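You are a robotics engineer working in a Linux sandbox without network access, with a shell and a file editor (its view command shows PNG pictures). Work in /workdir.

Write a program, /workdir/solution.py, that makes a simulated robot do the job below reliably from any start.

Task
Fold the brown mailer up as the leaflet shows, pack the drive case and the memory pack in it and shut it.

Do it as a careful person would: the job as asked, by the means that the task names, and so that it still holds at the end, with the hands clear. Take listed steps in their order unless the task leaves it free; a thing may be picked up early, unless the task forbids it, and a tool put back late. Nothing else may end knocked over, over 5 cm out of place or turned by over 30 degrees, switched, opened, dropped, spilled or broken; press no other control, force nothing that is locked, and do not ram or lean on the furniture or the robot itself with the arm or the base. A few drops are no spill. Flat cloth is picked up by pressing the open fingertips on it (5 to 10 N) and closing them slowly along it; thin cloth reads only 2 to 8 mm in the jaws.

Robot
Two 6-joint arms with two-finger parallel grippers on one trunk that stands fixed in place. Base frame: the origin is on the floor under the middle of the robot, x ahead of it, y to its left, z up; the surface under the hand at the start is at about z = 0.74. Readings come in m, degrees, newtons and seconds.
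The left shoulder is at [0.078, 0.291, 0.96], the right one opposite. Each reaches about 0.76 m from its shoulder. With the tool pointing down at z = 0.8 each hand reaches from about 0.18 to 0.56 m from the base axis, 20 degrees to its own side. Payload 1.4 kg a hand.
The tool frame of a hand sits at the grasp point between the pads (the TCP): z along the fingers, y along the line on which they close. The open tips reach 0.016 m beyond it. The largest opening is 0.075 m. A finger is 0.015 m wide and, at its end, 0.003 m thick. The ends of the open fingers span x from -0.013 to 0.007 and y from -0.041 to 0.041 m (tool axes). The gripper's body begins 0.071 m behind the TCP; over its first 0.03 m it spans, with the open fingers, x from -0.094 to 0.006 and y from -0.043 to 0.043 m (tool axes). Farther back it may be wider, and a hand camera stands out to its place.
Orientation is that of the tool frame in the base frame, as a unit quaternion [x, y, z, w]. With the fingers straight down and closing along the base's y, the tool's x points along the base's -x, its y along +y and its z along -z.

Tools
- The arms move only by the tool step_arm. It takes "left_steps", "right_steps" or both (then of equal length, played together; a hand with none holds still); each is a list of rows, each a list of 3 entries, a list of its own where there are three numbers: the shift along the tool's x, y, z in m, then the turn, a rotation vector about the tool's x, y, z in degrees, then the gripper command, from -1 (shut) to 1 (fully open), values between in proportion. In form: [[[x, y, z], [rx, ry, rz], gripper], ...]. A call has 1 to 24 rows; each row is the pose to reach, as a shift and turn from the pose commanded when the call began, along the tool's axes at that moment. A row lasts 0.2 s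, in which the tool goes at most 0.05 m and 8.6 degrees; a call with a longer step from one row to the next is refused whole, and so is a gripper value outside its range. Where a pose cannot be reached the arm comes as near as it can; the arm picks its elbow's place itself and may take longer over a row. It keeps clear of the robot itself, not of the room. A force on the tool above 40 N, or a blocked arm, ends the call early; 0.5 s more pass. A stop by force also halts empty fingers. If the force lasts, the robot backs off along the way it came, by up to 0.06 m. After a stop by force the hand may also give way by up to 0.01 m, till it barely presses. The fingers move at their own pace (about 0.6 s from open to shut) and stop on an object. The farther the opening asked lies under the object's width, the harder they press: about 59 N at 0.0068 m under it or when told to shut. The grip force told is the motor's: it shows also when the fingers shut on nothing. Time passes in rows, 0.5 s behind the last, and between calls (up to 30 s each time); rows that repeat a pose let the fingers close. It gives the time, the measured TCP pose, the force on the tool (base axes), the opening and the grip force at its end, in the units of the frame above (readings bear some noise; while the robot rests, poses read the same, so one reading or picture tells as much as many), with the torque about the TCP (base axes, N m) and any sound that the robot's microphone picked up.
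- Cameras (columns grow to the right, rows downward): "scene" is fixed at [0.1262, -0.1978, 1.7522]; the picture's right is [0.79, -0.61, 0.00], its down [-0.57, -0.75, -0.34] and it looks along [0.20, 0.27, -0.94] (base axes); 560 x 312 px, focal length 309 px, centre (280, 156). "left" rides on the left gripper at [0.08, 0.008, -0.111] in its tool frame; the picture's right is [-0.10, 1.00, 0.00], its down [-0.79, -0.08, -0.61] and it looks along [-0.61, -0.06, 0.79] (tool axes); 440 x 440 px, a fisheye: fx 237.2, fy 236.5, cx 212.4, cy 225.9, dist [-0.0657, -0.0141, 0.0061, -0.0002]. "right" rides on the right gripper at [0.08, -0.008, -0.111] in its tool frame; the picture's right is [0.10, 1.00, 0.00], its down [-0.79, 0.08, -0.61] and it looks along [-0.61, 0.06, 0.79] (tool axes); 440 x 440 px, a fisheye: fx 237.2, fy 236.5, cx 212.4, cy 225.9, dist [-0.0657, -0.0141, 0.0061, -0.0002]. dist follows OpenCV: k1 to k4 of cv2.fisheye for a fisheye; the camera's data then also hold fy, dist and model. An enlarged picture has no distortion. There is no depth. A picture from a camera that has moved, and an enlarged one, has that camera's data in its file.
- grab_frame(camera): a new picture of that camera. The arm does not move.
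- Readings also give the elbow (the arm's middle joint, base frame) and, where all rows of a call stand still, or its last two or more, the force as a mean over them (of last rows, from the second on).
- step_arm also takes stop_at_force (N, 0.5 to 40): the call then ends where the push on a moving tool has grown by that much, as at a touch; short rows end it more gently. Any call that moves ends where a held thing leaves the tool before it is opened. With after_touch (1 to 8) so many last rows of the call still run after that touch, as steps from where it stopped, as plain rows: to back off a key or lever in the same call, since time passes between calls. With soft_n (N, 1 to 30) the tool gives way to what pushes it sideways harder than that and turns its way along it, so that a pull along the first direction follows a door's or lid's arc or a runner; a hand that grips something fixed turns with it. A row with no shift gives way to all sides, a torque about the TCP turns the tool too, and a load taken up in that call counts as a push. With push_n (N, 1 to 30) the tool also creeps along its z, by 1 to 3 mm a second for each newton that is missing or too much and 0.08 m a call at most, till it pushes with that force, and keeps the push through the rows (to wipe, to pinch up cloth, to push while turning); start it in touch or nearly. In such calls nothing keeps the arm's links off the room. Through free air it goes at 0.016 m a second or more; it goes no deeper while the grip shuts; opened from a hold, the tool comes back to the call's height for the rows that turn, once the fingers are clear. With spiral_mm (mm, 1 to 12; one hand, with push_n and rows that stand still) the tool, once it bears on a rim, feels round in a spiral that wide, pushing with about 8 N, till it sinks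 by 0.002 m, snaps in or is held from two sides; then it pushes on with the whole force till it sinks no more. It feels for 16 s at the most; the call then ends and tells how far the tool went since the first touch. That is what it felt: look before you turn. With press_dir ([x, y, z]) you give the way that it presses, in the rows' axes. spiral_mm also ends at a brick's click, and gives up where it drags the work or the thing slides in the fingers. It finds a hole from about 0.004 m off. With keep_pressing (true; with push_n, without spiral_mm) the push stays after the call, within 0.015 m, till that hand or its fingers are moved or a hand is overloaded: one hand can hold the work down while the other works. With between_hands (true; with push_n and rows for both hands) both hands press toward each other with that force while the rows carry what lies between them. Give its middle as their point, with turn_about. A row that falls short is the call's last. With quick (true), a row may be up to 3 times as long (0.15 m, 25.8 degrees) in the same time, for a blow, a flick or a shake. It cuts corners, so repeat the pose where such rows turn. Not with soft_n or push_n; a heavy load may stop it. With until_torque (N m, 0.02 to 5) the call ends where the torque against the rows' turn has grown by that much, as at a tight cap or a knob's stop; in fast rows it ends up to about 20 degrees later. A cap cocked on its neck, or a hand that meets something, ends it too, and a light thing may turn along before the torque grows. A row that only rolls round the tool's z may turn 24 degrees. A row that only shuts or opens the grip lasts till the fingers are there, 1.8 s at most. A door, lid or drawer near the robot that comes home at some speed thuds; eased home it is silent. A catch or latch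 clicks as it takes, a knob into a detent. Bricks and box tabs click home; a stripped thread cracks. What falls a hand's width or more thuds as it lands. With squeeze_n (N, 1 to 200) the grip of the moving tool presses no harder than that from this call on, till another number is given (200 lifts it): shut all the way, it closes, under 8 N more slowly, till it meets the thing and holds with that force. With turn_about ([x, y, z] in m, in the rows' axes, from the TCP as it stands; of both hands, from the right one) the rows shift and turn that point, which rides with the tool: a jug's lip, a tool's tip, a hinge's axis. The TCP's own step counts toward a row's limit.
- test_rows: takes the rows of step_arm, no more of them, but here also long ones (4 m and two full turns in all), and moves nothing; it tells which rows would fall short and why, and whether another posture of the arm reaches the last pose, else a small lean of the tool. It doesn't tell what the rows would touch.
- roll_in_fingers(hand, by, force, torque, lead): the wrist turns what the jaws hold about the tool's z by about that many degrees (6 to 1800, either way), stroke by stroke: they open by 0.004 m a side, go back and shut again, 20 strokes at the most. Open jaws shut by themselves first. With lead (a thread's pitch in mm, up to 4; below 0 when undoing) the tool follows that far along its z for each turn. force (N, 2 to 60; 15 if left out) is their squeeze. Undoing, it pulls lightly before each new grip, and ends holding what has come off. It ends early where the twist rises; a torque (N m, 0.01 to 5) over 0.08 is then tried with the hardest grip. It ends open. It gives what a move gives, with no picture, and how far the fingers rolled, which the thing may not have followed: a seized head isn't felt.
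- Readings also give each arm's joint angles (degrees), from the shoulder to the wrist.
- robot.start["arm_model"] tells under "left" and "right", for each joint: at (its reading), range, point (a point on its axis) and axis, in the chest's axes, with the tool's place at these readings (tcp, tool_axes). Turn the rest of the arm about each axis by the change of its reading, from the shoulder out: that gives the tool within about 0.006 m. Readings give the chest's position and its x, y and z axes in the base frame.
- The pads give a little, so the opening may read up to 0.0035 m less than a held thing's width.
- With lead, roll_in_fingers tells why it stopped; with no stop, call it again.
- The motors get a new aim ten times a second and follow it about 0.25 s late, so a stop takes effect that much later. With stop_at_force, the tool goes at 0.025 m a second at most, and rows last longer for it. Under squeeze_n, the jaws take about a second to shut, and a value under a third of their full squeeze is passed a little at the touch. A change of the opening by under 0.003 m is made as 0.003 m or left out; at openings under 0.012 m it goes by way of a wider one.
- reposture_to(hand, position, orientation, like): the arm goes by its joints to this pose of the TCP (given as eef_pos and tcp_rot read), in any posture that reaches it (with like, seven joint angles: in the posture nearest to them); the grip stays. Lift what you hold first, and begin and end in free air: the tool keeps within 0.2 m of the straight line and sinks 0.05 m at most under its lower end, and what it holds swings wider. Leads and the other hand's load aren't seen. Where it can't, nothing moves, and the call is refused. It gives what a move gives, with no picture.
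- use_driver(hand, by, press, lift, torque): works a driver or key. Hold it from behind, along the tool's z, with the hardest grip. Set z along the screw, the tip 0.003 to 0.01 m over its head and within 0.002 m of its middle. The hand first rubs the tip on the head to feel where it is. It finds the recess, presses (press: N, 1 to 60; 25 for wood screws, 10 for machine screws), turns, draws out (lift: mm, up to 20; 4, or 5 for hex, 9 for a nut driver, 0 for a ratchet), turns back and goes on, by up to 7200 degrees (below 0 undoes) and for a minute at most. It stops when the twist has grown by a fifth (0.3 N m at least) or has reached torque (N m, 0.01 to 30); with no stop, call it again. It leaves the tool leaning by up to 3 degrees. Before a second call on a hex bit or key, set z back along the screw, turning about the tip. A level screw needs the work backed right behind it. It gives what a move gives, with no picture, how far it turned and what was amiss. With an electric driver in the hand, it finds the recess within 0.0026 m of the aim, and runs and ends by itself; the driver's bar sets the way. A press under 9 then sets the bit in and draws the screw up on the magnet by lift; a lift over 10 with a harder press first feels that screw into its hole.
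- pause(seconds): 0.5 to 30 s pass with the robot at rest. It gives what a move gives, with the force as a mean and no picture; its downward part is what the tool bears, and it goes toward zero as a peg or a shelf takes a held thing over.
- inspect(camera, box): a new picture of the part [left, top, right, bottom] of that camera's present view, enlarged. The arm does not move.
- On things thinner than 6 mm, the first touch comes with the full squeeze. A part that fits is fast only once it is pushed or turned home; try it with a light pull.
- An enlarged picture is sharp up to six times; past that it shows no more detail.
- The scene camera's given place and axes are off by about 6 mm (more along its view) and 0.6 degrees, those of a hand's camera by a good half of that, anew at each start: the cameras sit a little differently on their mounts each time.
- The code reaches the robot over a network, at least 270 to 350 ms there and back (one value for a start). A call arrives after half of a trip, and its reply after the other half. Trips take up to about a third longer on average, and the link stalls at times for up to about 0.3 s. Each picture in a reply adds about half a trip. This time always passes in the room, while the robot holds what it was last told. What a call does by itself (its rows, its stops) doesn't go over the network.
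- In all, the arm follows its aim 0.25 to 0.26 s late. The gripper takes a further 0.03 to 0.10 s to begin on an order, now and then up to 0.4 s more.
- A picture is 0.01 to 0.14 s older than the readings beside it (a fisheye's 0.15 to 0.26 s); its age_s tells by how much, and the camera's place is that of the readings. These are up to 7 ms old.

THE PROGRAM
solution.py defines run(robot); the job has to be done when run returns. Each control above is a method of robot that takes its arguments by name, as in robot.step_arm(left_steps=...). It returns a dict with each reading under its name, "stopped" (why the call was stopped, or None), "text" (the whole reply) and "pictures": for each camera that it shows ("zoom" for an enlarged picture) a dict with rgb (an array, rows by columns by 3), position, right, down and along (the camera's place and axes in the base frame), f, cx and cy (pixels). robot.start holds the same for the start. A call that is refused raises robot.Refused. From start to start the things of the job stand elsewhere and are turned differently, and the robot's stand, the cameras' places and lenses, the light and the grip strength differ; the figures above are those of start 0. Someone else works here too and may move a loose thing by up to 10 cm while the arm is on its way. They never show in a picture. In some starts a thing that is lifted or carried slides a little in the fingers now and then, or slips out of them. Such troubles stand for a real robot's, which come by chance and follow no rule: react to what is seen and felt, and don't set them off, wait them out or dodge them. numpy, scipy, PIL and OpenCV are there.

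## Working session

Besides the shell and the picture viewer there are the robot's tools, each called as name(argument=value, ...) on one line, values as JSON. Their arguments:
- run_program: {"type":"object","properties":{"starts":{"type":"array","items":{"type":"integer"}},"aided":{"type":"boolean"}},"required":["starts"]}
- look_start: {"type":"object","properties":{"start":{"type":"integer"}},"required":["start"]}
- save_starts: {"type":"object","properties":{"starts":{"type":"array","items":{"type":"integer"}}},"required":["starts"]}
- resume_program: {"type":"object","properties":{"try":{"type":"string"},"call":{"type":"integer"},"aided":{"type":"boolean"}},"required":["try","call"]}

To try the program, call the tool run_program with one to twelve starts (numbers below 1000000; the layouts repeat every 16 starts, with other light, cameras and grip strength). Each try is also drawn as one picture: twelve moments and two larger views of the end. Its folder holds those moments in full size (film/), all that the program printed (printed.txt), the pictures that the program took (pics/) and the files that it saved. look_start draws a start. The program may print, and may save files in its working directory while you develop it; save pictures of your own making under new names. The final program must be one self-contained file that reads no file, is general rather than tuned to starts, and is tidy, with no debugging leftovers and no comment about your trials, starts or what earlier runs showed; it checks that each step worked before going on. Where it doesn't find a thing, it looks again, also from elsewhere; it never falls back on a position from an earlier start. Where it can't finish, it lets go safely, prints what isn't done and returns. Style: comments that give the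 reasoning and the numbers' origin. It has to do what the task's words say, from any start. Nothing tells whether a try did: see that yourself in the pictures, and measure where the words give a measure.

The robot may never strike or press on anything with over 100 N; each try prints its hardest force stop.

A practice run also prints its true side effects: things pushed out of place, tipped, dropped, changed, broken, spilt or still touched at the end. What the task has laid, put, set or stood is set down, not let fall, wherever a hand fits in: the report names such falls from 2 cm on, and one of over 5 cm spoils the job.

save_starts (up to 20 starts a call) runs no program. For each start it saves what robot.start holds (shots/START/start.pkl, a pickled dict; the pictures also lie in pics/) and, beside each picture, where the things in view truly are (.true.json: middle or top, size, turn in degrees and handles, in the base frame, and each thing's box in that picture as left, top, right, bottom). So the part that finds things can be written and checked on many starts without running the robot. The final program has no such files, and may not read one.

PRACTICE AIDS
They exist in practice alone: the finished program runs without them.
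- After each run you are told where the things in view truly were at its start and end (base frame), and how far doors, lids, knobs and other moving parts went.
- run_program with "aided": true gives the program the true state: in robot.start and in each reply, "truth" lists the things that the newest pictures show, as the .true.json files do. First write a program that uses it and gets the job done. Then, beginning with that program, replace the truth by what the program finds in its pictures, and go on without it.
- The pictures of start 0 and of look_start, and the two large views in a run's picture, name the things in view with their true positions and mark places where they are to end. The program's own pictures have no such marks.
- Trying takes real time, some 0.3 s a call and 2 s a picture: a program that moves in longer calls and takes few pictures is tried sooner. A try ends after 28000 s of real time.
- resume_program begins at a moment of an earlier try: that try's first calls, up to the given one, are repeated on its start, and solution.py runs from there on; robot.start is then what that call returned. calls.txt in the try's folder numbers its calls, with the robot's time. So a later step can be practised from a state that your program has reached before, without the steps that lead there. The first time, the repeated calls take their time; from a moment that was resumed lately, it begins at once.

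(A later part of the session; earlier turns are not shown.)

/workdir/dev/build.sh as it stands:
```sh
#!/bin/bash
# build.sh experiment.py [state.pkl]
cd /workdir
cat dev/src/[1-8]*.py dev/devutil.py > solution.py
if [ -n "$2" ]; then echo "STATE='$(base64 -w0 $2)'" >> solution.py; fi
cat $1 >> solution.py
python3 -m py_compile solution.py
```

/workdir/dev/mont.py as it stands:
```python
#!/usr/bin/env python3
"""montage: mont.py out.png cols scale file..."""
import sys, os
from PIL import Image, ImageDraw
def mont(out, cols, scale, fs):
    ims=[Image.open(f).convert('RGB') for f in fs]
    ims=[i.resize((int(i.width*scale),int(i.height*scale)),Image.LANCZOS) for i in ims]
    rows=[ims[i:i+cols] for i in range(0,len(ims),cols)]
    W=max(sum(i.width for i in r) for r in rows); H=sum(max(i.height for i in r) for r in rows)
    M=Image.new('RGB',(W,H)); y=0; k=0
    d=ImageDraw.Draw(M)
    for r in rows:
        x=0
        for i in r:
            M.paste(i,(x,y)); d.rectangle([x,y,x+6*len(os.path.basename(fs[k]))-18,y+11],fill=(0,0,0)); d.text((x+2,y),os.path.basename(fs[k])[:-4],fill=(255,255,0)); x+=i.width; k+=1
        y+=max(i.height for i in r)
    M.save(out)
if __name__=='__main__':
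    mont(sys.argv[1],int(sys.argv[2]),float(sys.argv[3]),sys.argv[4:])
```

```bash
cd /workdir; cat dev/src/70_work.py; sed -n 918,1080p solution.py; cat dev/x0.py
```

```text
# ------------------------------------------------------------------ what all steps share

BENCH = (420, 0, 0)     # where the mailer is worked on once its walls stand: in both arms' reach


class Work:
    """The robot at the mailer. Figures are for the left side (1) and mirrored for the right (-1)."""

    def __init__(self, rig):
        self.rig, self.arm = rig, {1: rig.left, -1: rig.right}
        self.box = self.table = None
        self.items = [Item("memory pack", (84, 44, 17), white=True, squeeze=16, turn=0, lean=30, roll=0),
                      Item("drive case", (104, 38, 16), white=False, squeeze=20, turn=90, lean=8, roll=14)]
        self.holder = self.in_hand = None       # the arm that holds the mailer, and the mailer in its frame
        self.again = 0                          # how often the present step has failed

    def way(self, side, v):
        """A direction given in the mailer's frame, in the base frame."""
        return self.box.frame[:3, :3] @ np.multiply(v, (1, side, 1))

    def things(self, but=None):
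        """Points on all that the hands must keep off."""
        return np.concatenate([self.box.points(), self.table.points] + [
            item.points() for item in self.items if item.place is not None and item is not but])

    def reach(self, side, T, grip=None):
        """The way to T through free air."""
        arm = self.arm[side]
        arm.grip = arm.grip if grip is None else grip
        return free_way(self.rig, arm, T, self.things())

    def go(self, side, T, grip=None):
        """Take an empty hand to T; that also lifts any limit on its squeeze."""
        self.rig.move({self.arm[side]: self.reach(side, T, grip) + [T]}, squeeze_n=200)

    def stand_by(self, side):
        """Go beside the mailer, out of the other hand's way and with the camera on the work."""
        self.go(side, Mailer(BENCH).hand(side, (0, 230, 110), -60, 20, -90))
        if self.arm[side].adrift:
            self.rig.find_command(self.arm[side])

    def rise(self, side, by):
        arm = self.arm[side]
        self.rig.move({arm: [(arm.goal, arm.load / 2), arm.goal] + stroke(arm.goal, shifted(arm.goal, by * Z), 20)})

    def back_off(self):
        """Let go of everything and stand by. A hand that is held up tries the next way out."""
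        self.rig.carrying = self.holder = None
        for side, arm in self.arm.items():
            T, grip = arm.goal, grip_for(min(arm.opening + 16, 75))
            with suppress(Failed):
                self.rig.move({arm: [(T, arm.load / 2), T] + [(T, NO_LOAD, grip)] * 3})
            for out in (-50 * T[:3, 2], 50 * Z):
                with suppress(Failed):
                    self.rig.move({arm: stroke(arm.goal, shifted(arm.goal, out), 12)})
                    break
        for side in self.arm:
            with suppress(Failed):
                self.stand_by(side)

    def come_down(self, side, T, force, grip):
        """Bring the fingertips down to T from above and press there."""
        over = shifted(T, 30 * Z)
        self.rig.move({self.arm[side]: self.reach(side, over, grip) + [over] + stroke(over, T, 7)
                       + [(T, -f * Z) for f in steps(0, force, 6)]})

    def hold_floor(self, side, spot, heading, lean, toward, force):
        """Hold flat card down. Each millimetre of error in height adds a newton, so the reading has the last word."""
        self.come_down(side, self.box.hand(side, (*spot, THICK), heading, lean, toward), force, SHUT)
        excess = self.arm[side].force[2] - force
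        if abs(excess) > 2.5:
            self.press(side, force - np.clip(excess, -5, 12))

    def press(self, side, force):
        arm = self.arm[side]
        self.rig.move({arm: [(arm.goal, (arm.load[2] - force) / 2 * Z), (arm.goal, -force * Z)]})

    def dwell(self, seconds):
        """Hold still: a crease takes its set, 0.6 of the angle held, within a few seconds."""
        self.rig.pause(seconds)

    def look(self, expected=None):
        """Measure where the mailer is, and the folds named in `expected`, which gives their likely angles."""
        rig, box = self.rig, self.box
        self.track()
        box.fold.update(expected or {})
        views = [] if rig.scene_fix is None else [rig.overview(box.points())]
        fit_mailer(box, views + [rig.look(arm) for arm in rig.arms], list(expected or {}), self.table)
        if self.holder:
            self.in_hand = inv(self.holder.loaded_pose()) @ box.frame

    def review(self, *names):
        """Measure folds that should be as they last were."""
        self.look({name: self.box.fold[name] for name in names})

    def pinched(self, side, what):
        """Check that the shut hand has one thickness of card in it."""
        require(0.8 < self.arm[side].opening < 5, f"the fingers missed {what}")

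    def hold(self, side):
        """From now on the mailer goes with this hand, which is shut on it."""
        arm = self.arm[side]
        arm.goal = arm.loaded_pose()
        self.holder, self.in_hand = arm, inv(arm.goal) @ self.box.frame

    def track(self):
        """Take the mailer's place from the hand that holds it."""
        if self.holder:
            T = self.holder.loaded_pose()
            yaw, grip = place_of(T @ self.in_hand)[2], inv(self.in_hand)[:3, 3]
            self.box.place = np.r_[(T[:3, 3] - rot(Z, yaw) @ grip)[:2], yaw]

    def carry(self, place):
        """Slide the held mailer to `place`."""
        self.rig.move({self.holder: [F @ inv(self.in_hand)
                                     for F in stroke(self.box.frame, on_table(*place), 10, 3)]})
        self.track()

    def let_go(self, side, by):
        """Take the load off, or the hand would jump; then open and draw back along the fingers."""
        arm = self.arm[side]
        self.rig.move({arm: [(arm.goal, arm.load / 2), arm.goal] + [(arm.goal, NO_LOAD, grip_for(24))] * 3
                       + stroke(arm.goal, arm.goal @ pose(-by * Z), 15)})
        if self.holder is arm:
            self.holder = None

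    def tipped(self, corner, sideways, forward):
        """The motion that tips the lying mailer up about a corner: left side and lid go up."""
        M, R = self.box.frame, rot(-Y, forward) @ rot(X, sideways)
        return M @ pose(corner - R @ corner, R) @ inv(M)

    def against(self, T, force):
        """The holding hand's waypoint that takes up a force of the other hand's tips at T."""
        arm, level = self.holder, force * (1, 1, 0)
        lever = (apply(T, TIP * Z) - apply(arm.goal, TIP * Z)) / 1000
        return arm.goal, np.r_[arm.load[2] * Z - 0.7 * level, -0.7 * cross(lever, level) * Z]

    def push(self, arm, path):
        """Move through (pose, force, grip) waypoints while the holding hand braces."""
        paths = {arm: path}
        if self.holder:
            paths[self.holder] = [self.against(T, force) for T, force, _ in path]
        self.rig.move(paths)
        self.track()


class Rig:
    """Both arms, moved by true poses, and the cameras."""

    def __init__(self, robot):
        self.robot = robot
        self.left, self.right = self.arms = [Arm(n, robot.start) for n in ("left", "right")]
        self.clicks = 0
        self.carrying = None        # side, item and the hand's pose where it took that item
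        self.scene = View(robot.start["pictures"]["scene"])
        self.scene_fix = None       # sets that camera's stated pose right, once it has seen the blank
        self.take(robot.start)

    def send(self, commands, **options):
        """Play motor commands, {arm: [(angles, grip), ...]}; the shorter list waits at its end."""
        todo, length = dict(commands), max(map(len, commands.values()))
        done = 0
        while done < length:
            rows, origins, counts = self.rows(todo, done, length)
            try:
                self.take(self.robot.step_arm(**options, **{
                    arm.name + "_steps": [step_row(inv(origins[arm]) @ T, grip) for T, _, grip in part]
                    for arm, part in rows.items()}))
            except self.robot.Refused as refusal:
                self.halted()
                raise Failed(refusal) from refusal
            for arm, part in rows.items():
                arm.sent = arm.ideal_angles(*part[-1][:2])[0]
            why = self.reply["stopped"] or ""
            if not why and "out of reach" not in self.reply["text"]:
                done = counts[-1]
                continue
            why = why or re.search(".*out of reach.*", self.reply["text"])[0]
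            for arm in self.arms:       # a stop makes the measured poses the commanded ones
                todo.setdefault(arm, [(arm.sent, arm.grip)])
                arm.sent = arm.q.copy()
            if "left the tool" not in why or self.carrying:
                self.halted()
                raise Failed(why)
            # Card that only brushed both open fingers counts as a held thing: just go on.
            done = ([done] + counts)[int(re.search(r"row (\d+)", why)[1]) - 1]

    def halted(self):
        for arm in self.arms:
            arm.sent, arm.aim, arm.goal = arm.q.copy(), arm.q.copy(), arm.true_pose()
            arm.load, arm.adrift = NO_LOAD, True

    def pause(self, seconds):
        self.take(self.robot.pause(seconds=seconds))
        if self.reply["stopped"]:
            self.halted()

    @staticmethod
    def rows(commands, first, length):
        """Up to 24 rows within the limits of 50 mm and 8.6 degrees, from command `first` on.

        Also returns the poses they begin from and, for each row, how many commands it completes.
        """
        origins = {arm: arm.chain(arm.sent)[0] for arm in commands}
        rows, counts, last = {arm: [] for arm in commands}, [], dict(origins)
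        for i in range(first, min(length, first + 24)):
            now = {arm: c[min(i, len(c) - 1)] for arm, c in commands.items()}
            ends = {arm: arm.chain(q)[0] for arm, (q, _) in now.items()}
            n = max(len(stroke(last[arm], ends[arm], 48, 8.3)) for arm in now)
            for arm, (q, grip) in now.items():
                rows[arm] += [(blend(last[arm], ends[arm], (k + 1) / n), q, float(grip)) for k in range(n)]
            counts, last = counts + [i] * (n - 1) + [i + 1], ends
        return {arm: part[:24] for arm, part in rows.items()}, origins, counts[:24]

    def take(self, reply):
        self.reply = reply
        heard = re.search(r"heard: .*", reply["text"])
        if heard:
            self.clicks += heard[0].count("click")
        for arm in self.arms:
            arm.read(reply)

    def move(self, paths, **options):
        """Take each arm through its waypoints: poses, or (pose, load) or (pose, load, grip)."""
        commands, before = {}, {arm: dict(vars(arm)) for arm in paths}
        for arm, path in paths.items():
            commands[arm] = []
            for point in path:
                T, load, arm.grip = (*point, arm.grip)[:3] if isinstance(point, tuple) \
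                    else (point, NO_LOAD, arm.grip)
                q, miss = arm.command_for(T, load)
                if miss > 5:
                    for other, state in before.items():
                        vars(other).update(state)
                    raise Failed(f"the {arm.name} hand does not reach {T[:3, 3].round()}")
                commands[arm].append((np.clip(q, arm.low, arm.high), arm.grip))
        self.send(commands, **options)

    def settle(self, arm):
        """In free air: nudge the joints that stuck short of their aim."""
        for _ in range(3):
            off = np.linalg.norm(arm.tip_error())
            arm.adrift |= off > 12
            require(off < 12, f"something is in the {arm.name} hand's way")     # friction explains 7 mm
            if off < 0.8:
                return
            short = arm.aim - arm.q
            way = np.where(np.abs(short) > 0.05 * DEG, np.sign(short), 0)
            q = np.where(way == 0, arm.sent, np.where(
                way == arm.way, arm.sent + short, arm.aim + 0.8 * arm.FRICTION * way))
            arm.way = np.where(way == 0, arm.way, way)
            arm.aim = arm.angles_for(arm.goal, arm.aim)[0]
            self.send({arm: [(q, arm.grip)]})

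    def find_command(self, arm):
        """In free air: rows count from the commanded pose, which no reading gives.

        It lies midway between where the joints come to rest from one side and from the other.
        """
        centre, rests = arm.sent, []
        for way in (-1, 1):
            arm.way = way * np.array([1, 1, -1, 1, 1, 1])
            self.send({arm: [(q, arm.grip) for q in (centre - k * DEG * arm.way for k in (2.5, 2.5, 1.5, 0.7, 0))]})
            rests.append(arm.q)
        arm.sent, arm.aim, arm.goal, arm.adrift = np.mean(rests, 0), arm.q.copy(), arm.true_pose(), False

    def look(self, arm):
        """A picture from a hand's camera, with the calibrated pose of that camera."""
        reply = self.robot.grab_frame(camera=arm.name)
        view = View(reply["pictures"][arm.name])
        view.arm, view.q = arm, arm.ideal_angles(view.camera @ inv(arm.mount), arm.q)[0]
        view.way = np.tanh((arm.sent - view.q) / 0.002)
        T = arm.loaded_pose() if arm.load.any() else arm.true_pose(view.q, view.way)
        view.camera = T @ arm.camera_seat()
        for each in self.arms:
            hide_arm(view, each, T if each is arm else each.true_pose())
        return view

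    def overview(self, P=None):
        """A picture from the scene camera, enlarged to what surrounds the points P."""
        if P is None:
            reply = self.robot.grab_frame(camera="scene")
        else:
            uv, size = self.scene.project(P), self.scene.light.shape[::-1]
            low, high = np.clip(uv.min(0) - 22, 0, np.subtract(size, 60)), np.clip(uv.max(0) + 22, 60, size)
            reply = self.robot.inspect(camera="scene", box=[int(c) for c in (*low, *high)])
        view = View(reply["pictures"]["scene" if P is None else "zoom"])
        if self.scene_fix is not None:
            view.camera = self.scene_fix @ view.camera
        for arm in self.arms:
            hide_arm(view, arm, arm.true_pose())
        return view


# ------------------------------------------------------------------ free air

# The hand's shape in the tool frame, from its stated sizes and its own camera's pictures.
# A finger is a blade: straight on the camera's side, sloping to the motor on the other.
FINGER = np.array([(x, y, z) for z in (16, 8, 0, -10, -20, -30, -40, -50, -60, -70)
                   for x, in grid((np.interp(z, (-50, -28, 16), (-94, -48, -5)), 6.5), step=14)
                   for y in (0, np.interp(z, (-62, -45, -16, 16), (30, 21, 8.7, 2.4)))])
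HOUSING = [grid((-94, 6), (-48, 48), (-105, -71), step=20),         # the fingers' runners
           grid((-78, -10), (-34, 34), (-160, -105), step=24),      # the motor
           grid((-10, 70), (-8, 8), (-135, -118), step=20),         # the camera's stalk
           grid((70, 100), (-24, 24), (-138, -102), step=18)]       # the camera
# Spheres (middle, radius) that the robot keeps clear of its own stand, as test_rows tells.
GUARDED = np.array([(86, 7, -121, 33), (30, 0, -128, 30), (-34, 0, -60, 85), (-35, 0, -155, 57),
                    (0, -32, 0, 35), (0, 32, 0, 35)], float)

USE_TRUTH=False
```

```bash
cd /workdir/runs/109_start173004/pics; ls *_zoom.png | tr '\n' ' ' | sed 's/_zoom.png//g'; cd ../../109_start217020/pics;  python3 /workdir/dev/mont.py /tmp/m6.png 3 1.0 274_zoom.png 275_left.png 276_right.png 282_zoom.png 283_left.png 284_right.png
```

```text
043 049 095 102 107 115 128 139 151 156 175 183 202 209 214 222 230 235 242 263 268 276 285 293 298 305 313 322 327 374 389 414 429 450 457 466 482 489 505 521 533 551 
```

View /tmp/m6.png

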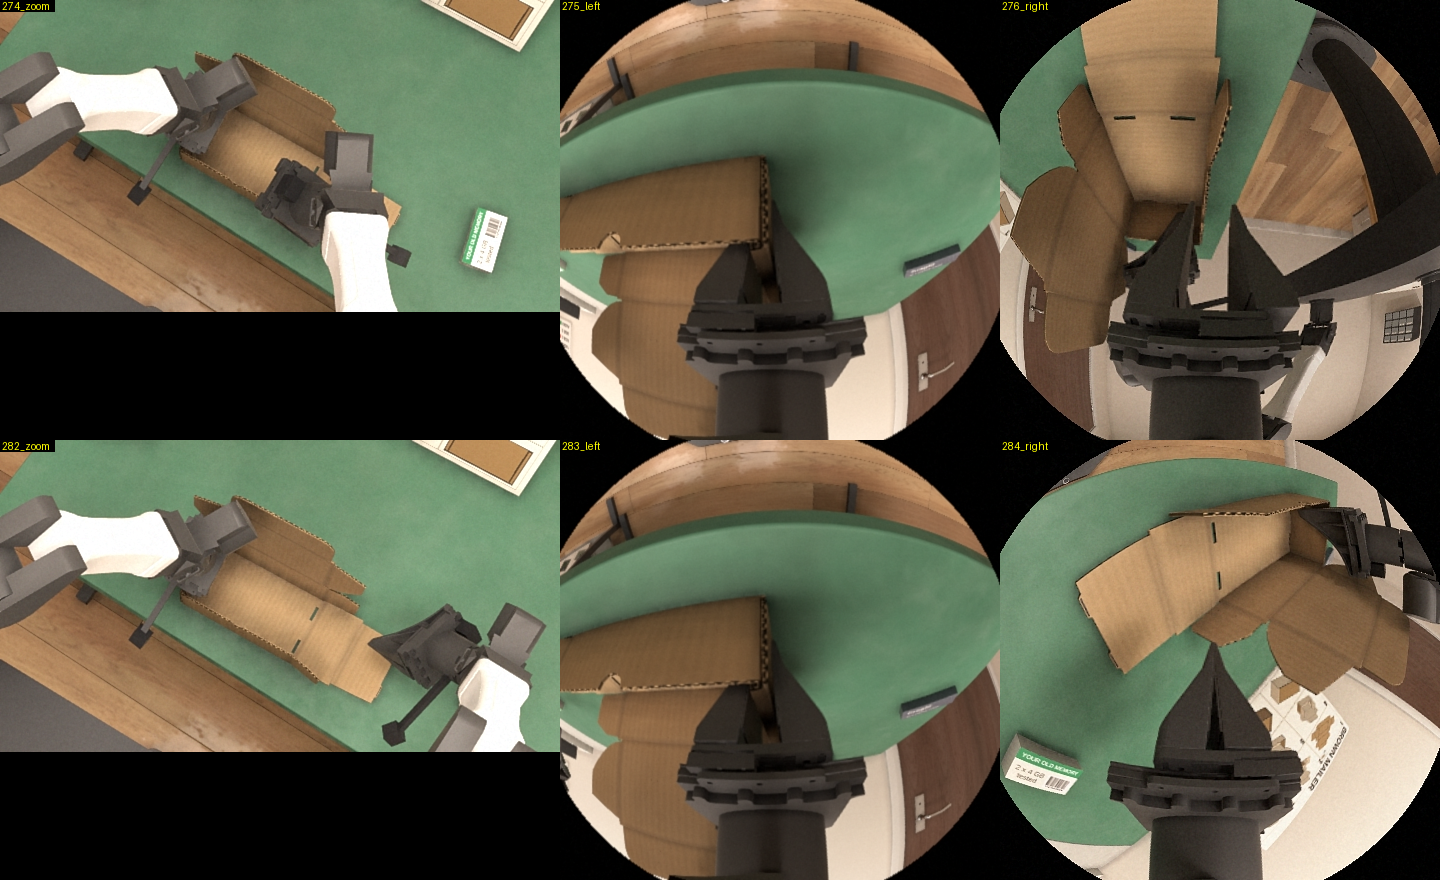

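```bash
cd /workdir; cp solution.py dev/final_108.py; dev/build.sh dev/x0.py; wc -l solution.py
```

```text
2670 solution.py
```

run_program(starts=[217020,173004,272069], aided=true)

```text
start 217020: the program ran to its end; ended at 931 s after 473 calls; force stops 0; side effects: none; picture: runs/110_start217020/film.png
truly, at the start (base frame, m): brown mailer middle [0.459, -0.015, 0.741], turned -79.0 degrees; drive case middle [0.56, 0.254, 0.748], turned -172.0 degrees; brown mailer inside top [0.462, -0.014, 0.743], turned -79.0 degrees; memory pack middle [0.519, -0.3, 0.748], turned -61.0 degrees; brown mailer left inner wall middle [0.422, 0.173, 0.741], turned to 0.0 degrees (shut 90.0, open 0.0); brown mailer left wall top middle [0.429, 0.14, 0.741], turned to 0.0 degrees (shut 90.0, open 0.0); brown mailer right front ear middle [0.398, -0.142, 0.741], turned to -0.0 degrees (shut 90.0, open 0.0); brown mailer right inner wall middle [0.495, -0.202, 0.741], turned to 0.0 degrees (shut 90.0, open 0.0)
truly, at the end (base frame, m): brown mailer middle [0.433, 0.002, 0.741], turned -89.0 degrees; brown mailer right wall top middle [0.435, -0.088, 0.802], turned to 91.4 degrees (shut 90.0, open 0.0); brown mailer right outer wall middle [0.435, -0.092, 0.772], turned to 89.5 degrees (shut 90.0, open 0.0); brown mailer right lid wing middle [0.436, -0.08, 0.778], turned to 89.9 degrees (shut 90.0, open 0.0); brown mailer right inner wall middle [0.435, -0.084, 0.772], turned to 88.0 degrees (shut 90.0, open 0.0); brown mailer left wall top middle [0.431, 0.092, 0.802], turned to 93.6 degrees (shut 90.0, open 0.0); brown mailer left outer wall middle [0.431, 0.096, 0.772], turned to 89.6 degrees (shut 90.0, open 0.0); brown mailer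 left inner wall middle [0.431, 0.088, 0.772], turned to 85.7 degrees (shut 90.0, open 0.0); brown mailer left lid wing middle [0.432, 0.084, 0.778], turned to 89.8 degrees (shut 90.0, open 0.0); brown mailer lid middle [0.433, 0.002, 0.8], turned to 91.3 degrees (shut 90.0, open 0.0); brown mailer back wall middle [0.486, 0.003, 0.772], turned to 91.2 degrees (shut 90.0, open 0.0); brown mailer tuck flap middle [0.382, 0.001, 0.771], turned to 88.3 degrees (shut 90.0, open 0.0); brown mailer front wall middle [0.379, 0.001, 0.772], turned to 89.2 degrees (shut 90.0, open 0.0); mailer leaflet middle [0.886, -0.057, 0.873], turned -90.0 degrees
truly, parts that move: brown mailer left inner wall turns from 90 (shut) to 0 (open) degrees: 0 at the start, 0 to 106.5 on the way, 85.7 at the end; brown mailer left wall top turns from 90 (shut) to 0 (open) degrees: 0 at the start, 0 to 96.9 on the way, 93.6 at the end; brown mailer right front ear turns from 90 (shut) to 0 (open) degrees: -0 at the start, -23.3 to 138.7 on the way, 89.5 at the end; brown mailer right inner wall turns from 90 (shut) to 0 (open) degrees: 0 at the start, 0 to 106.1 on the way, 88 at the end; brown mailer right wall top turns from 90 (shut) to 0 (open) degrees: 0 at the start, 0 to 99 on the way, 91.4 at the end; brown mailer right outer wall turns from 90 (shut) to 0 (open) degrees: -0 at the start, -0 to 90.4 on the way, 89.5 at the end; brown mailer left front ear turns from 90 (shut) to 0 (open) degrees: -0 at the start, -23.3 to 143.5 on the way, 89.5 at the end; brown mailer left outer wall turns from 90 (shut) to 0 (open) degrees: -0 at the start, -0.1 to 90.5 on the way, 89.6 at the end
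The mailer is folded, packed and shut.

start 173004: the program ran to its end; ended at 943 s after 477 calls; force stops 0; side effects: none; picture: runs/110_start173004/film.png
truly, at the start (base frame, m): brown mailer middle [0.459, -0.015, 0.741], turned -79.0 degrees; drive case middle [0.561, 0.254, 0.748], turned -173.0 degrees; brown mailer inside top [0.462, -0.014, 0.743], turned -79.0 degrees; memory pack middle [0.519, -0.301, 0.748], turned -61.0 degrees; brown mailer left inner wall middle [0.422, 0.173, 0.741], turned to 0.0 degrees (shut 90.0, open 0.0); brown mailer right front ear middle [0.398, -0.142, 0.741], turned to -0.0 degrees (shut 90.0, open 0.0); brown mailer right inner wall middle [0.495, -0.203, 0.741], turned to 0.0 degrees (shut 90.0, open 0.0); brown mailer left wall top middle [0.429, 0.14, 0.741], turned to 0.0 degrees (shut 90.0, open 0.0)
truly, at the end (base frame, m): brown mailer middle [0.434, -0.007, 0.741], turned -89.0 degrees; brown mailer right wall top middle [0.436, -0.097, 0.802], turned to 91.5 degrees (shut 90.0, open 0.0); brown mailer right outer wall middle [0.436, -0.1, 0.772], turned to 89.5 degrees (shut 90.0, open 0.0); brown mailer right lid wing middle [0.436, -0.089, 0.778], turned to 89.7 degrees (shut 90.0, open 0.0); brown mailer right inner wall middle [0.436, -0.093, 0.772], turned to 87.8 degrees (shut 90.0, open 0.0); brown mailer left wall top middle [0.433, 0.083, 0.802], turned to 93.6 degrees (shut 90.0, open 0.0); brown mailer left outer wall middle [0.433, 0.087, 0.772], turned to 89.6 degrees (shut 90.0, open 0.0); brown mailer left inner wall middle [0.433, 0.08, 0.772], turned to 85.7 degrees (shut 90.0, open 0.0); brown mailer left lid wing middle [0.434, 0.075, 0.778], turned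 to 91.3 degrees (shut 90.0, open 0.0); brown mailer lid middle [0.434, -0.007, 0.8], turned to 91.3 degrees (shut 90.0, open 0.0); brown mailer back wall middle [0.488, -0.006, 0.772], turned to 91.2 degrees (shut 90.0, open 0.0); brown mailer tuck flap middle [0.383, -0.008, 0.771], turned to 88.3 degrees (shut 90.0, open 0.0); brown mailer front wall middle [0.38, -0.008, 0.772], turned to 89.2 degrees (shut 90.0, open 0.0); mailer leaflet middle [0.886, -0.057, 0.873], turned -90.0 degrees
truly, parts that move: brown mailer left inner wall turns from 90 (shut) to 0 (open) degrees: 0 at the start, 0 to 107.8 on the way, 85.7 at the end; brown mailer right front ear turns from 90 (shut) to 0 (open) degrees: -0 at the start, -22.5 to 141.4 on the way, 89.5 at the end; brown mailer right inner wall turns from 90 (shut) to 0 (open) degrees: 0 at the start, 0 to 106.5 on the way, 87.8 at the end; brown mailer left wall top turns from 90 (shut) to 0 (open) degrees: 0 at the start, 0 to 98.5 on the way, 93.6 at the end; brown mailer right wall top turns from 90 (shut) to 0 (open) degrees: 0 at the start, 0 to 99.9 on the way, 91.5 at the end; brown mailer right outer wall turns from 90 (shut) to 0 (open) degrees: -0 at the start, -0 to 90.4 on the way, 89.5 at the end; brown mailer left front ear turns from 90 (shut) to 0 (open) degrees: -0 at the start, -22.5 to 142.5 on the way, 89.5 at the end; brown mailer left outer wall turns from 90 (shut) to 0 (open) degrees: -0 at the start, -0.1 to 90.5 on the way, 89.6 at the end
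The mailer is folded, packed and shut.

start 272069: the program ran to its end; ended at 939 s after 484 calls; force stops 0; side effects: none; picture: runs/110_start272069/film.png
truly, at the start (base frame, m): brown mailer middle [0.444, -0.136, 0.741], turned -117.0 degrees; drive case middle [0.498, 0.332, 0.748], turned -114.0 degrees; brown mailer inside top [0.448, -0.137, 0.743], turned -117.0 degrees; memory pack middle [0.502, -0.405, 0.748], turned 39.0 degrees; brown mailer right inner wall middle [0.356, -0.305, 0.741], turned to 0.0 degrees (shut 90.0, open 0.0); brown mailer right wall top middle [0.371, -0.276, 0.741], turned to 0.0 degrees (shut 90.0, open 0.0); brown mailer right outer wall middle [0.387, -0.246, 0.741], turned to -0.0 degrees (shut 90.0, open 0.0); brown mailer right front ear middle [0.318, -0.198, 0.741], turned to -0.0 degrees (shut 90.0, open 0.0); brown mailer right back ear middle [0.465, -0.275, 0.741], turned to 0.0 degrees (shut 90.0, open 0.0)
truly, at the end (base frame, m): brown mailer right wall top middle [0.436, -0.088, 0.802], turned to 91.8 degrees (shut 90.0, open 0.0); brown mailer right outer wall middle [0.436, -0.092, 0.772], turned to 89.6 degrees (shut 90.0, open 0.0); brown mailer right lid wing middle [0.436, -0.08, 0.778], turned to 91.2 degrees (shut 90.0, open 0.0); brown mailer left wall top middle [0.433, 0.092, 0.802], turned to 93.6 degrees (shut 90.0, open 0.0); brown mailer left outer wall middle [0.433, 0.095, 0.772], turned to 89.6 degrees (shut 90.0, open 0.0); brown mailer left inner wall middle [0.433, 0.088, 0.772], turned to 85.8 degrees (shut 90.0, open 0.0); brown mailer left lid wing middle [0.434, 0.083, 0.778], turned to 90.9 degrees (shut 90.0, open 0.0); brown mailer lid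 middle [0.435, 0.002, 0.8], turned to 91.3 degrees (shut 90.0, open 0.0); brown mailer back wall middle [0.488, 0.002, 0.772], turned to 91.2 degrees (shut 90.0, open 0.0); brown mailer tuck flap middle [0.383, 0.001, 0.771], turned to 88.3 degrees (shut 90.0, open 0.0); brown mailer front wall middle [0.38, 0.001, 0.772], turned to 89.2 degrees (shut 90.0, open 0.0); mailer leaflet middle [0.874, -0.073, 0.873], turned -87.0 degrees
truly, parts that move: brown mailer right inner wall turns from 90 (shut) to 0 (open) degrees: 0 at the start, 0 to 109.8 on the way, 87.5 at the end; brown mailer right wall top turns from 90 (shut) to 0 (open) degrees: 0 at the start, 0 to 99.9 on the way, 91.8 at the end; brown mailer right outer wall turns from 90 (shut) to 0 (open) degrees: -0 at the start, -0 to 90.5 on the way, 89.6 at the end; brown mailer right front ear turns from 90 (shut) to 0 (open) degrees: -0 at the start, -20.9 to 145 on the way, 89.5 at the end; brown mailer right back ear turns from 90 (shut) to 0 (open) degrees: 0 at the start, -21.7 to 141.6 on the way, 89.5 at the end; brown mailer right lid wing turns from 90 (shut) to 0 (open) degrees: 0 at the start, 0 to 153.4 on the way, 91.2 at the end; brown mailer front wall turns from 90 (shut) to 0 (open) degrees: 0 at the start, 0 to 143.9 on the way, 89.2 at the end; brown mailer back wall turns from 90 (shut) to 0 (open) degrees: -0 at the start, -0.1 to 145.6 on the way, 91.2 at the end
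Trouble in creasing the front and back wall: left hand out of reach, approached as far as the arm can: row 10 (row 10: the arm would meet the other arm; short by 0.022 m and 3.0 degrees).
The mailer is folded, packed and shut.
```

```bash
cd /workdir; cp dev/final_108.py solution.py; cmp solution.py runs/109_start217020/solution.py && echo "final restored"; for s in 217020 173004; do echo == $s; grep -n "fold_earsR\|close_sideR\|press_home" runs/110_start$s/out.txt | head; done; wc -l runs/110_start217020/out.txt; head -5 runs/110_start217020/out.txt | cut -c1-250
```

```text
final restored
== 217020
63:--- fold_earsR t=462 call 228
70:--- close_sideR t=510 call 251
87:--- press_home t=559 call 280
94:L25 Job.press_home+10 [422.7   5.8   1.5] err [ 0.4 -0.6  0.1] lid:-1 outerL:89(-1) outerR:88(-1) q 0.87 | 
== 173004
65:--- fold_earsR t=468 call 228
72:--- close_sideR t=515 call 251
89:--- press_home t=565 call 280
96:L25 Job.press_home+10 [424.1  -0.5   0.3] err [ 0.5 -1.2 -0. ] lid:2 outerL:88(-1) outerR:89(-1) q 0.89 | 
154 runs/110_start217020/out.txt
l 247 l 304 l 316 l 304 l 254 l 233 l 238 r 190 r 291 r 311 r 280 r 241 r 293 r 291 calibration [444.2 -13.6  11. ] [1.2 1.3 0.7 0.8 0.7 1.2] 3.9
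confirm [-1.8 -1.1 -0.3] 287
scene 284 [-14.6  10.7  -9.5   0.2  -0.4  -0.3]
confirm [-0.5 -0.8 -0.1] 304
scene 332 [-15.1  10.3 -10.2   0.2  -0.4  -0.3]
```

```bash
cd /workdir; sed -n 63,76p runs/110_start217020/out.txt | cut -c1-260; echo; sed -n 65,78p runs/110_start173004/out.txt | cut -c1-260; echo; grep -n -B8 -A8 "Trouble" runs/110_start272069/out.txt | cut -c1-230; echo; sed -n 1,3p runs/110_start217020/log.txt | cut -c1-400
```

```text
--- fold_earsR t=462 call 228
L19 Job.secure+14 [418.9  -4.   -0.3] err [-0.6 -0.9 -0.2] front:88(+1) back:88(+1) q 0.85 | 
L20 Job.review+2 [421.6  -2.9   0. ] err [ 1.3 -1.  -0.2] back:88(+1) beR:-7 feR:-10(-1) q 0.82 | back=88
   dwelt [ 26.3 -57.8  17.3] [ 0. -1.  0.] back=90 beR=137
L21 Job.fold_ears+7 [421.4   1.5   0.4] err [ 1.1 -1.1  0.1] beR:81(+1) back:90 q 0.9 | beR=80
   dwelt [-24.4 -61.4  29.6] [ 1.  0. -0.] front=88 feR=139
L22 Job.fold_ears+7 [421.4   1.8   0.3] err [ 1.1 -0.8  0.1] feR:78(-3) back:90 q 0.88 | feR=81
--- close_sideR t=510 call 251
L23 Job.close_side+15 [421.6   5.8   1.1] err [0.3 0.  0.1] outerR:27(+0) q 0.82 | outerR=27 topR=11 innerR=10
L24 Job.close_side+18 [422.2   5.7   0.9] err [ 0.7 -0.   0.2] outerR:89(-1) q 0.87 | feR=90 beR=90 outerR=90 topR=1 innerR=1
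   up [-29.8 -90.7  83.7] [-2. -1.  0.] topR=4
   0 [-32.4 -82.3  80.4] [ 0. -5.  1.] topR=19 innerR=10
   3 [-31.6 -77.2  77.1] [ 3. -4.  2.] topR=37
   6 [-31.8 -73.   73.9] [ 2. -2.  3.] topR=54

--- fold_earsR t=468 call 228
L19 Job.secure+14 [420.4  -5.4  -0.2] err [-0.9 -0.9  0.4] front:88(+1) back:88(+1) q 0.87 | 
L20 Job.review+2 [421.7  -4.1  -0. ] err [-0.3 -1.4  0.1] back:88(+1) beR:-9 feR:-9(+0) q 0.86 | 
   dwelt [ 24.9 -60.3  13.9] [-1. -1.  1.] back=88 beR=137
L21 Job.fold_ears+7 [422.8  -3.4  -0.7] err [ 1.5 -1.7 -0.1] beR:80(+0) back:89 q 0.9 | beR=80
   dwelt [-28.6 -64.6  25. ] [ 2. -0. -1.] front=88 feR=141
L22 Job.fold_ears+7 [422.5  -2.1  -0.2] err [ 1.3 -0.7  0. ] feR:79(-4) back:89 q 0.85 | feR=83
--- close_sideR t=515 call 251
L23 Job.close_side+15 [422.5   0.6   0.5] err [ 0.3 -0.1  0.4] outerR:29(+1) q 0.85 | outerR=28 topR=9 innerR=8
L24 Job.close_side+18 [422.5   1.1   0.2] err [0.3 0.1 0.1] outerR:89(-1) q 0.89 | feR=89 beR=89 outerR=89 topR=1 innerR=1
   up [-32.5 -91.9  77.6] [-1. -1. -0.] 
   0 [-35.8 -84.9  79.1] [ 2. -5.  2.] topR=15 innerR=9
   3 [-35.7 -79.   75.5] [ 3. -4.  3.] topR=38
   6 [-36.4 -73.9  68. ] [ 0. -3.  4.] topR=72

13-search memory pack [ 488.9 -405.4   39. ] 0.7
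14-shift drive case [486.9 326.8  65. ] [512. 352. -10.]
15-over drive case [489.4 332.6  66. ] 0.86 [0.1 1.9 0.3]
16-   drive case 37.400000000000006 [-167.3  442.     0.9] [1. 0. 1.] 
17-   down [-159.2  467.6    0.3] [-3. -2.  3.] 
18---- crease t=120 call 66
19-      way left 13 -0.4 [-70 150 220]
20-stopped: left hand out of reach, approached as far as the arm can: row 10 (row 10: the arm would meet the other arm; short by 0.022 m and 3.0 degrees)
21:Trouble in creasing the front and back wall: left hand out of reach, approached as far as the arm can: row 10 (row 10: the arm would meet the other arm; short by 0.022 m and 3.0 degrees).
22-  TROUBLE at ['crease', 'slide', 'drag', 'go', 'move'] call 67
23-stopped: left hand out of reach, approached as far as the arm can: row 1 (row 1: the arm would meet the other arm; short by 0.003 m and 1.0 degrees)
24-stopped: left hand out of reach, approached as far as the arm can: row 1 (row 1: the arm would meet the other arm; short by 0.005 m and 0.0 degrees)
25-stopped: left hand out of reach, approached as far as the arm can: row 1 (row 1: the arm would meet the other arm; short by 0.017 m and 1.0 degrees)
26-stopped: right hand out of reach, approached as far as the arm can: row 3 (row 3: the arm would meet the other arm; short by 0.012 m and 0.0 degrees)
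27-stopped: right hand out of reach, approached as far as the arm can: row 1 (row 1: the arm would meet the other arm; short by 0.008 m and 1.0 degrees)
28-adrift left [ 0.  -0.6  0.  -0.5  0.1  0.2] [ 0.2  0.9 -0.7  0.6  0.3  0.4]
29-adrift right [ 0.1 -0.  -0.1  0.4  0.7  0.2] [ 0.3  0.8 -0.2  0.2  0.6  0.5]

#1 step_arm ['send', 'move', 'fly', 'park', 'spot_blank', 'survey'] [('left_steps', 3), ('right_steps', 3)]
t: 1.3
left_eef_pos: [0.2849, 0.4295, 0.979]
```

```bash
cd /workdir; for d in runs/10[257]_start* runs/110_start*; do echo -n "$(basename $d) "; awk '/--- fold_earsR/{f=1} /--- close_sideR/{f=0} f' $d/out.txt | grep -a "back earR\|bearR\|backR\|earR" | head -1 | cut -d' ' -f3- | sed 's/.*err/err/' | cut -c1-150; echo; done | grep -v '^$'; ls dev/*.py | xargs -n1 basename | tr '\n' ' '
```

```text
102_start129 
102_start200 
102_start202 
102_start203 
102_start204 
102_start205 
102_start212 
102_start227 
102_start230 
102_start247 
102_start254 
102_start274 
105_start300 
105_start301 
105_start302 
105_start303 
105_start304 
105_start305 
105_start306 
105_start307 
105_start308 
105_start309 
105_start310 
105_start311 
107_start312 
107_start313 
107_start314 
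107_start315 
107_start316 
107_start317 
107_start318 
107_start319 
107_start320 
107_start321 
107_start322 
107_start323 
110_start173004 
110_start217020 
110_start272069 
a1.py a2.py a3.py cal1.py cal2.py cal3.py cal4.py cal5.py cast.py cast2.py clear.py col.py col2.py devutil.py dry.py e1.py e10.py e11.py e12.py e13.py e14.py e15.py e16.py e17.py e18.py e19.py e2.py e20.py e21.py e22.py e23.py e24.py e25.py e26.py e27.py e28.py e29.py e3.py e30.py e31.py e32.py e33.py e34.py e35.py e36.py e37.py e38.py e39.py e4.py e40.py e5.py e6.py e7.py e8.py e9.py edges.py edges2.py final.py final_108.py fit0.py ft.py fv.py geo.py it0.py lg.py lib0.py mont.py off.py outl.py p1.py p10.py p11.py p12.py p13.py p14.py p15.py p2.py p3.py p4.py p5.py p6.py p7.py p8.py p9.py packed.py rect1.py rect2.py rolls.py sub.py sv1.py sv2.py sv3.py sv4.py sv5.py sv6.py sv7.py tip0.py tip1.py tr.py v.py x0.py x1.py x2.py x3.py x4.py x5.py 
```

```bash
cd /workdir; awk '$1>=228 && $1<=252' runs/109_start217020/calls.txt | tr '\n' ';' | sed 's/ s / /g'; echo; awk '$1>=228 && $1<=252' runs/109_start173004/calls.txt | tr '\n' ';' | sed 's/ s / /g'; echo; sed -n 1119,1200p dev/final_108.py; sed -n 1442,1506p dev/final_108.py; grep -n -A32 "    def crease(self" dev/final_108.py
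```

```text
228 462.4 step_arm;229 465.4 step_arm;230 465.7 inspect;231 466.1 grab_frame;232 466.6 grab_frame;233 468.1 step_arm;234 469.3 step_arm;235 469.6 inspect;236 470.0 grab_frame;237 470.5 grab_frame;238 476.6 step_arm;239 481.6 step_arm;240 487.4 pause;241 490.5 step_arm;242 490.8 inspect;243 491.2 grab_frame;244 491.7 grab_frame;245 494.2 step_arm;246 496.0 step_arm;247 498.0 step_arm;248 499.9 step_arm;249 504.1 step_arm;250 507.4 step_arm;251 507.7 inspect;252 508.1 grab_frame;
228 463.7 grab_frame;229 465.4 step_arm;230 466.7 step_arm;231 467.0 inspect;232 467.5 grab_frame;233 468.0 grab_frame;234 474.2 step_arm;235 479.2 step_arm;236 485.1 pause;237 488.1 step_arm;238 488.4 inspect;239 488.9 grab_frame;240 489.4 grab_frame;241 491.9 step_arm;242 493.8 step_arm;243 495.8 step_arm;244 497.6 step_arm;245 500.7 step_arm;246 503.9 step_arm;247 504.3 inspect;248 504.8 grab_frame;249 505.3 grab_frame;250 509.5 step_arm;251 511.4 step_arm;252 513.6 step_arm;
def free_way(rig, arm, T, things, held=np.empty((0, 3)), wanted=22.0):
    """Poses that take the arm to T, `wanted` mm clear of the points `things` and of the robot.

    Near an end that is itself closer, the way only must not get any closer than that.
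    """
    other = rig.arms[arm is rig.left]
    opening = max(arm.opening, 37.5 * (arm.grip + 1))
    solids = ((cKDTree(things), 0), (cKDTree(hand_points(other.goal, other.opening)), 12),
              (cKDTree(forearm_points(other, other.aim)), 45))

    def gaps(P, q):
        hand, links = np.r_[hand_points(P, opening), apply(P, held)], forearm_points(arm, q)
        near = [min(tree.query(hand, distance_upper_bound=110)[0].min(),
                    tree.query(links, distance_upper_bound=150)[0].min() - 38) - radius
                for tree, radius in solids]
        return np.array([*near, gap_to_stand(P), hand[:, 2].min() - TABLE])

    ends = gaps(arm.goal, arm.aim), gaps(T, arm.angles_for(T, arm.aim)[0])
    needed, best = np.minimum(*ends) - 4, (-np.inf, None)
    detours = [np.array([back, out * arm.side, up]) for up in (0, 45, 90, 150, 220)
               for out in (0, 70, 150) for back in (0, -70)]
    for detour in sorted(detours, key=np.linalg.norm):
        level = max(arm.goal[2, 3], T[2, 3])
        stops = [shifted(P, detour + (level - P[2, 3]) * Z) for P in (arm.goal, T)]
        stops = [T] if not detour.any() else stops + [T]
        way, start, q = [], arm.goal, arm.aim
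        for stop in stops:
            leg, q = swing(arm, start, q, stop)
            way, start = way + leg, stop
        worst = -np.inf if any(miss > 4.5 for *_, miss in way) else np.inf
        tips = np.array([P[:3, 3] for P, *_ in way])
        from_ends = np.linalg.norm(tips[:, None] - [arm.goal[:3, 3], T[:3, 3]], axis=2).min(1)
        for (P, q, _), mm in zip(way, from_ends):
            if worst < best[0]:
                break
            worst = min(worst, (gaps(P, q) - np.minimum(needed + 0.1 * mm, wanted)).min())
        if best[1] is None or worst > best[0] + 1.5 or worst >= 0:
            best = worst, way
        if worst >= 0:
            break
    require(best[0] > -8, f"the {arm.name} hand has no free way")
    return [P for P, *_ in best[1]]


def swing(arm, A, q, B, speed=24):
    """The way from pose A, at angles q, to pose B: the tips go straight, the joints turn evenly.

    Returns (pose, angles, miss) for each row, and the angles at B.
    """
    goal = arm.angles_for(B, q)[0]
    ends = [apply(P, TIP * Z) for P in (A, B)]

    def at(f):
        R = B[:3, :3] if f == 1 else arm.true_pose(q + (goal - q) * f)[:3, :3]
        return pose(ends[0] + (ends[1] - ends[0]) * f - TIP * R[:, 2], R)

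    coarse = [at(f) for f in np.linspace(0, 1, 5)]
    n = 4 * max(max(mm / speed, deg / 7.5) for mm, deg in map(apart, coarse, coarse[1:]))
    rows = []
    for f in steps(0, 1, 1 / max(n, 1)):
        rows.append((at(f), *arm.angles_for(at(f), q + (goal - q) * f)))
    return rows, goal


# ------------------------------------------------------------------ calibration

def fly(rig, goals):
    """Take arms straight to poses that lie well above everything on the table."""
    rig.move({arm: [row[0] for row in swing(arm, arm.goal, arm.aim, T, 35)[0]] + [T]
              for arm, T in goals.items()})


def park(rig, *arms):
    fly(rig, {arm: hand((280, 430 * arm.side, 960), 0) for arm in arms})


def look_down(rig, arm):
    """A hand's picture of the middle of the table, from high above."""
    fly(rig, {arm: hand((340, 60 * arm.side, 940), -30 * arm.side)})
    return rig.look(arm)


class Walls(Work):
    """Leaflet, step 2.

    Flat card offers nothing to take hold of. So one pad first bends a side up by its edge; the
    hand tips the blank by that side, and a finger of the other hand goes under the lid.
    """
    RIDGE = 160.0                           # where a side's inner wall bends away from the outer one
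    PAD = np.array([0, 38.1, TIP])          # the end of a pad of the open hand
    MIDDLE = pose((50, 0, 0))               # the middle of the flat blank
    FRONT_SPOT = (-76, 62)                  # where the flat front wall is held down

    def footing(self, frame):
        """How far inside the table's edge the front wall is held down."""
        return self.table.at(self.table.inside, apply(frame, (*self.FRONT_SPOT, 0)))[0]

    def flat_place(self):
        """Where to lay the blank: its front wall on the table, its flap clear of the leaflet.

        Near the robot it is turned more, which keeps the left hand off the robot's stand.
        """
        def room(place):
            F, table = on_table(*place), self.table
            to_leaflet = table.at(table.leaflet, apply(F, RIM[0])).min()
            return min(self.footing(F) - 36, to_leaflet - 20, 0) - 0.05 * abs(place[0] - 380)

        return max(((x, 0, np.interp(x, (325, 378), (-38, -15))) for x in range(325, 470, 5)), key=room)

    def creased_place(self):
        """With the lid off the table, there is room to come at the front wall from outside."""
        x = self.flat_place()[0]
        return max(x, 368), 0, np.interp(x, (330, 375), (-22, -12))

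    def drag_frames(self, goal):
        """The blank's frames on its way to `goal`; it has come to its place before it has turned."""
        A, B = self.box.frame @ self.MIDDLE, on_table(*goal) @ self.MIDDLE
        mm, deg = apart(A, B)
        n = int(max(mm / 8, 1) * max(1, deg / 50) + deg / 3)
        return [pose(blend(A, B, min(1, f * max(1, deg / 50)))[:3, 3], blend(A, B, f)[:3, :3]) @ inv(self.MIDDLE)
                for f in np.linspace(0, 1, n + 1)]

    def drag(self, goal):
        """Slide the blank toward `goal` under a fingertip of each hand, by 50 degrees at most."""
        frames = [F for F in self.drag_frames(goal) if apart(F, self.box.frame)[1] < 51]
        across = frames[len(frames) // 2][1, :3]        # the base's y, halfway, in the blank's axes
        paths = {}
        for side, arm in self.arm.items():
            tips = [apply(F, 85 * side * across + THICK * Z) for F in frames]
            poses = [hand(tip, -20 * side, 18, np.interp(tip[0], (300, 480), (-90, -45)) * side) for tip in tips]
            over, end = shifted(poses[0], 30 * Z), poses[-1]
            self.go(side, over, SHUT)
            path = [(T, 3 * unit(b - a + 1e-9) - 6 * Z) for T, a, b in zip(poses[1:], tips, tips[1:])]
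            paths[arm] = (stroke(over, poses[0], 7) + [(poses[0], -6 * Z)] * 2 + path
                          + [path[-1], (end, -3 * Z), end] + stroke(end, shifted(end, 80 * Z), 20))
        self.rig.move(paths)
        self.box.place = place_of(frames[-1])

    def slide(self, goal, within):
        for drags in range(12):
            mm, deg = apart(self.box.frame, on_table(*goal))
            if max(mm, 2.5 * deg) < within + max(drags - 4, 0):
                return
            self.drag(goal)
            self.look()
        raise Failed("the mailer could not be slid into place")

1641:    def crease(self):
1642-        """Break both creases, so that the front wall and the lid stand off the table."""
1643-        box = self.box
1644-        if self.again:
1645-            box.fold["floor"] = 0
1646-            self.review("front", "back", ("inner", 1))
1647-        self.slide(self.flat_place(), 8)
1648-        self.stand_by(1)
1649-        self.hold_floor(-1, (8, 15), -55, 20, -110, 20)
1650-        self.look()
1651-        if box.fold["inner", 1] < 7:
1652-            # Bent farther than this, its crease would be too soft to take the ridge along later.
1653-            self.open_side(1, 56 + 4 * self.again, 7 + self.again)
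1654-            box.fold["top", 1] = 4
1655-            self.look({("inner", 1): 14})
1656-            require(box.fold["inner", 1] > 6, "the side did not come up")
1657-        self.pinch_side(1)
1658-        self.rise(-1, 60)
1659-        self.get_under_lid()
1660-        box.pivot = -115 if box.fold["front"] < 15 else -54
1661-        self.look({"floor": 10, ("inner", 1): 17})
1662-        require(box.fold["floor"] > 5 or box.fold["back"] > 15, "the finger did not get under the lid")
1663-        require(self.footing(box.frame) > 14, "the front wall has slid over the table's edge")
1664-        self.crease_front()
1665-        box.pivot = -54
1666-        self.look({"floor": 12, "front": 40})
1667-        require(box.fold["front"] > 18, "the front crease did not give")
1668-        self.crease_back()
1669-        box.fold.update(floor=0, back=30)
1670-        self.stand_by(-1)
1671-        self.rise(1, 70)
1672-        self.look({"front": 32, "back": 28})
1673-        require(box.fold["back"] > 15, "the back crease did not give")
```

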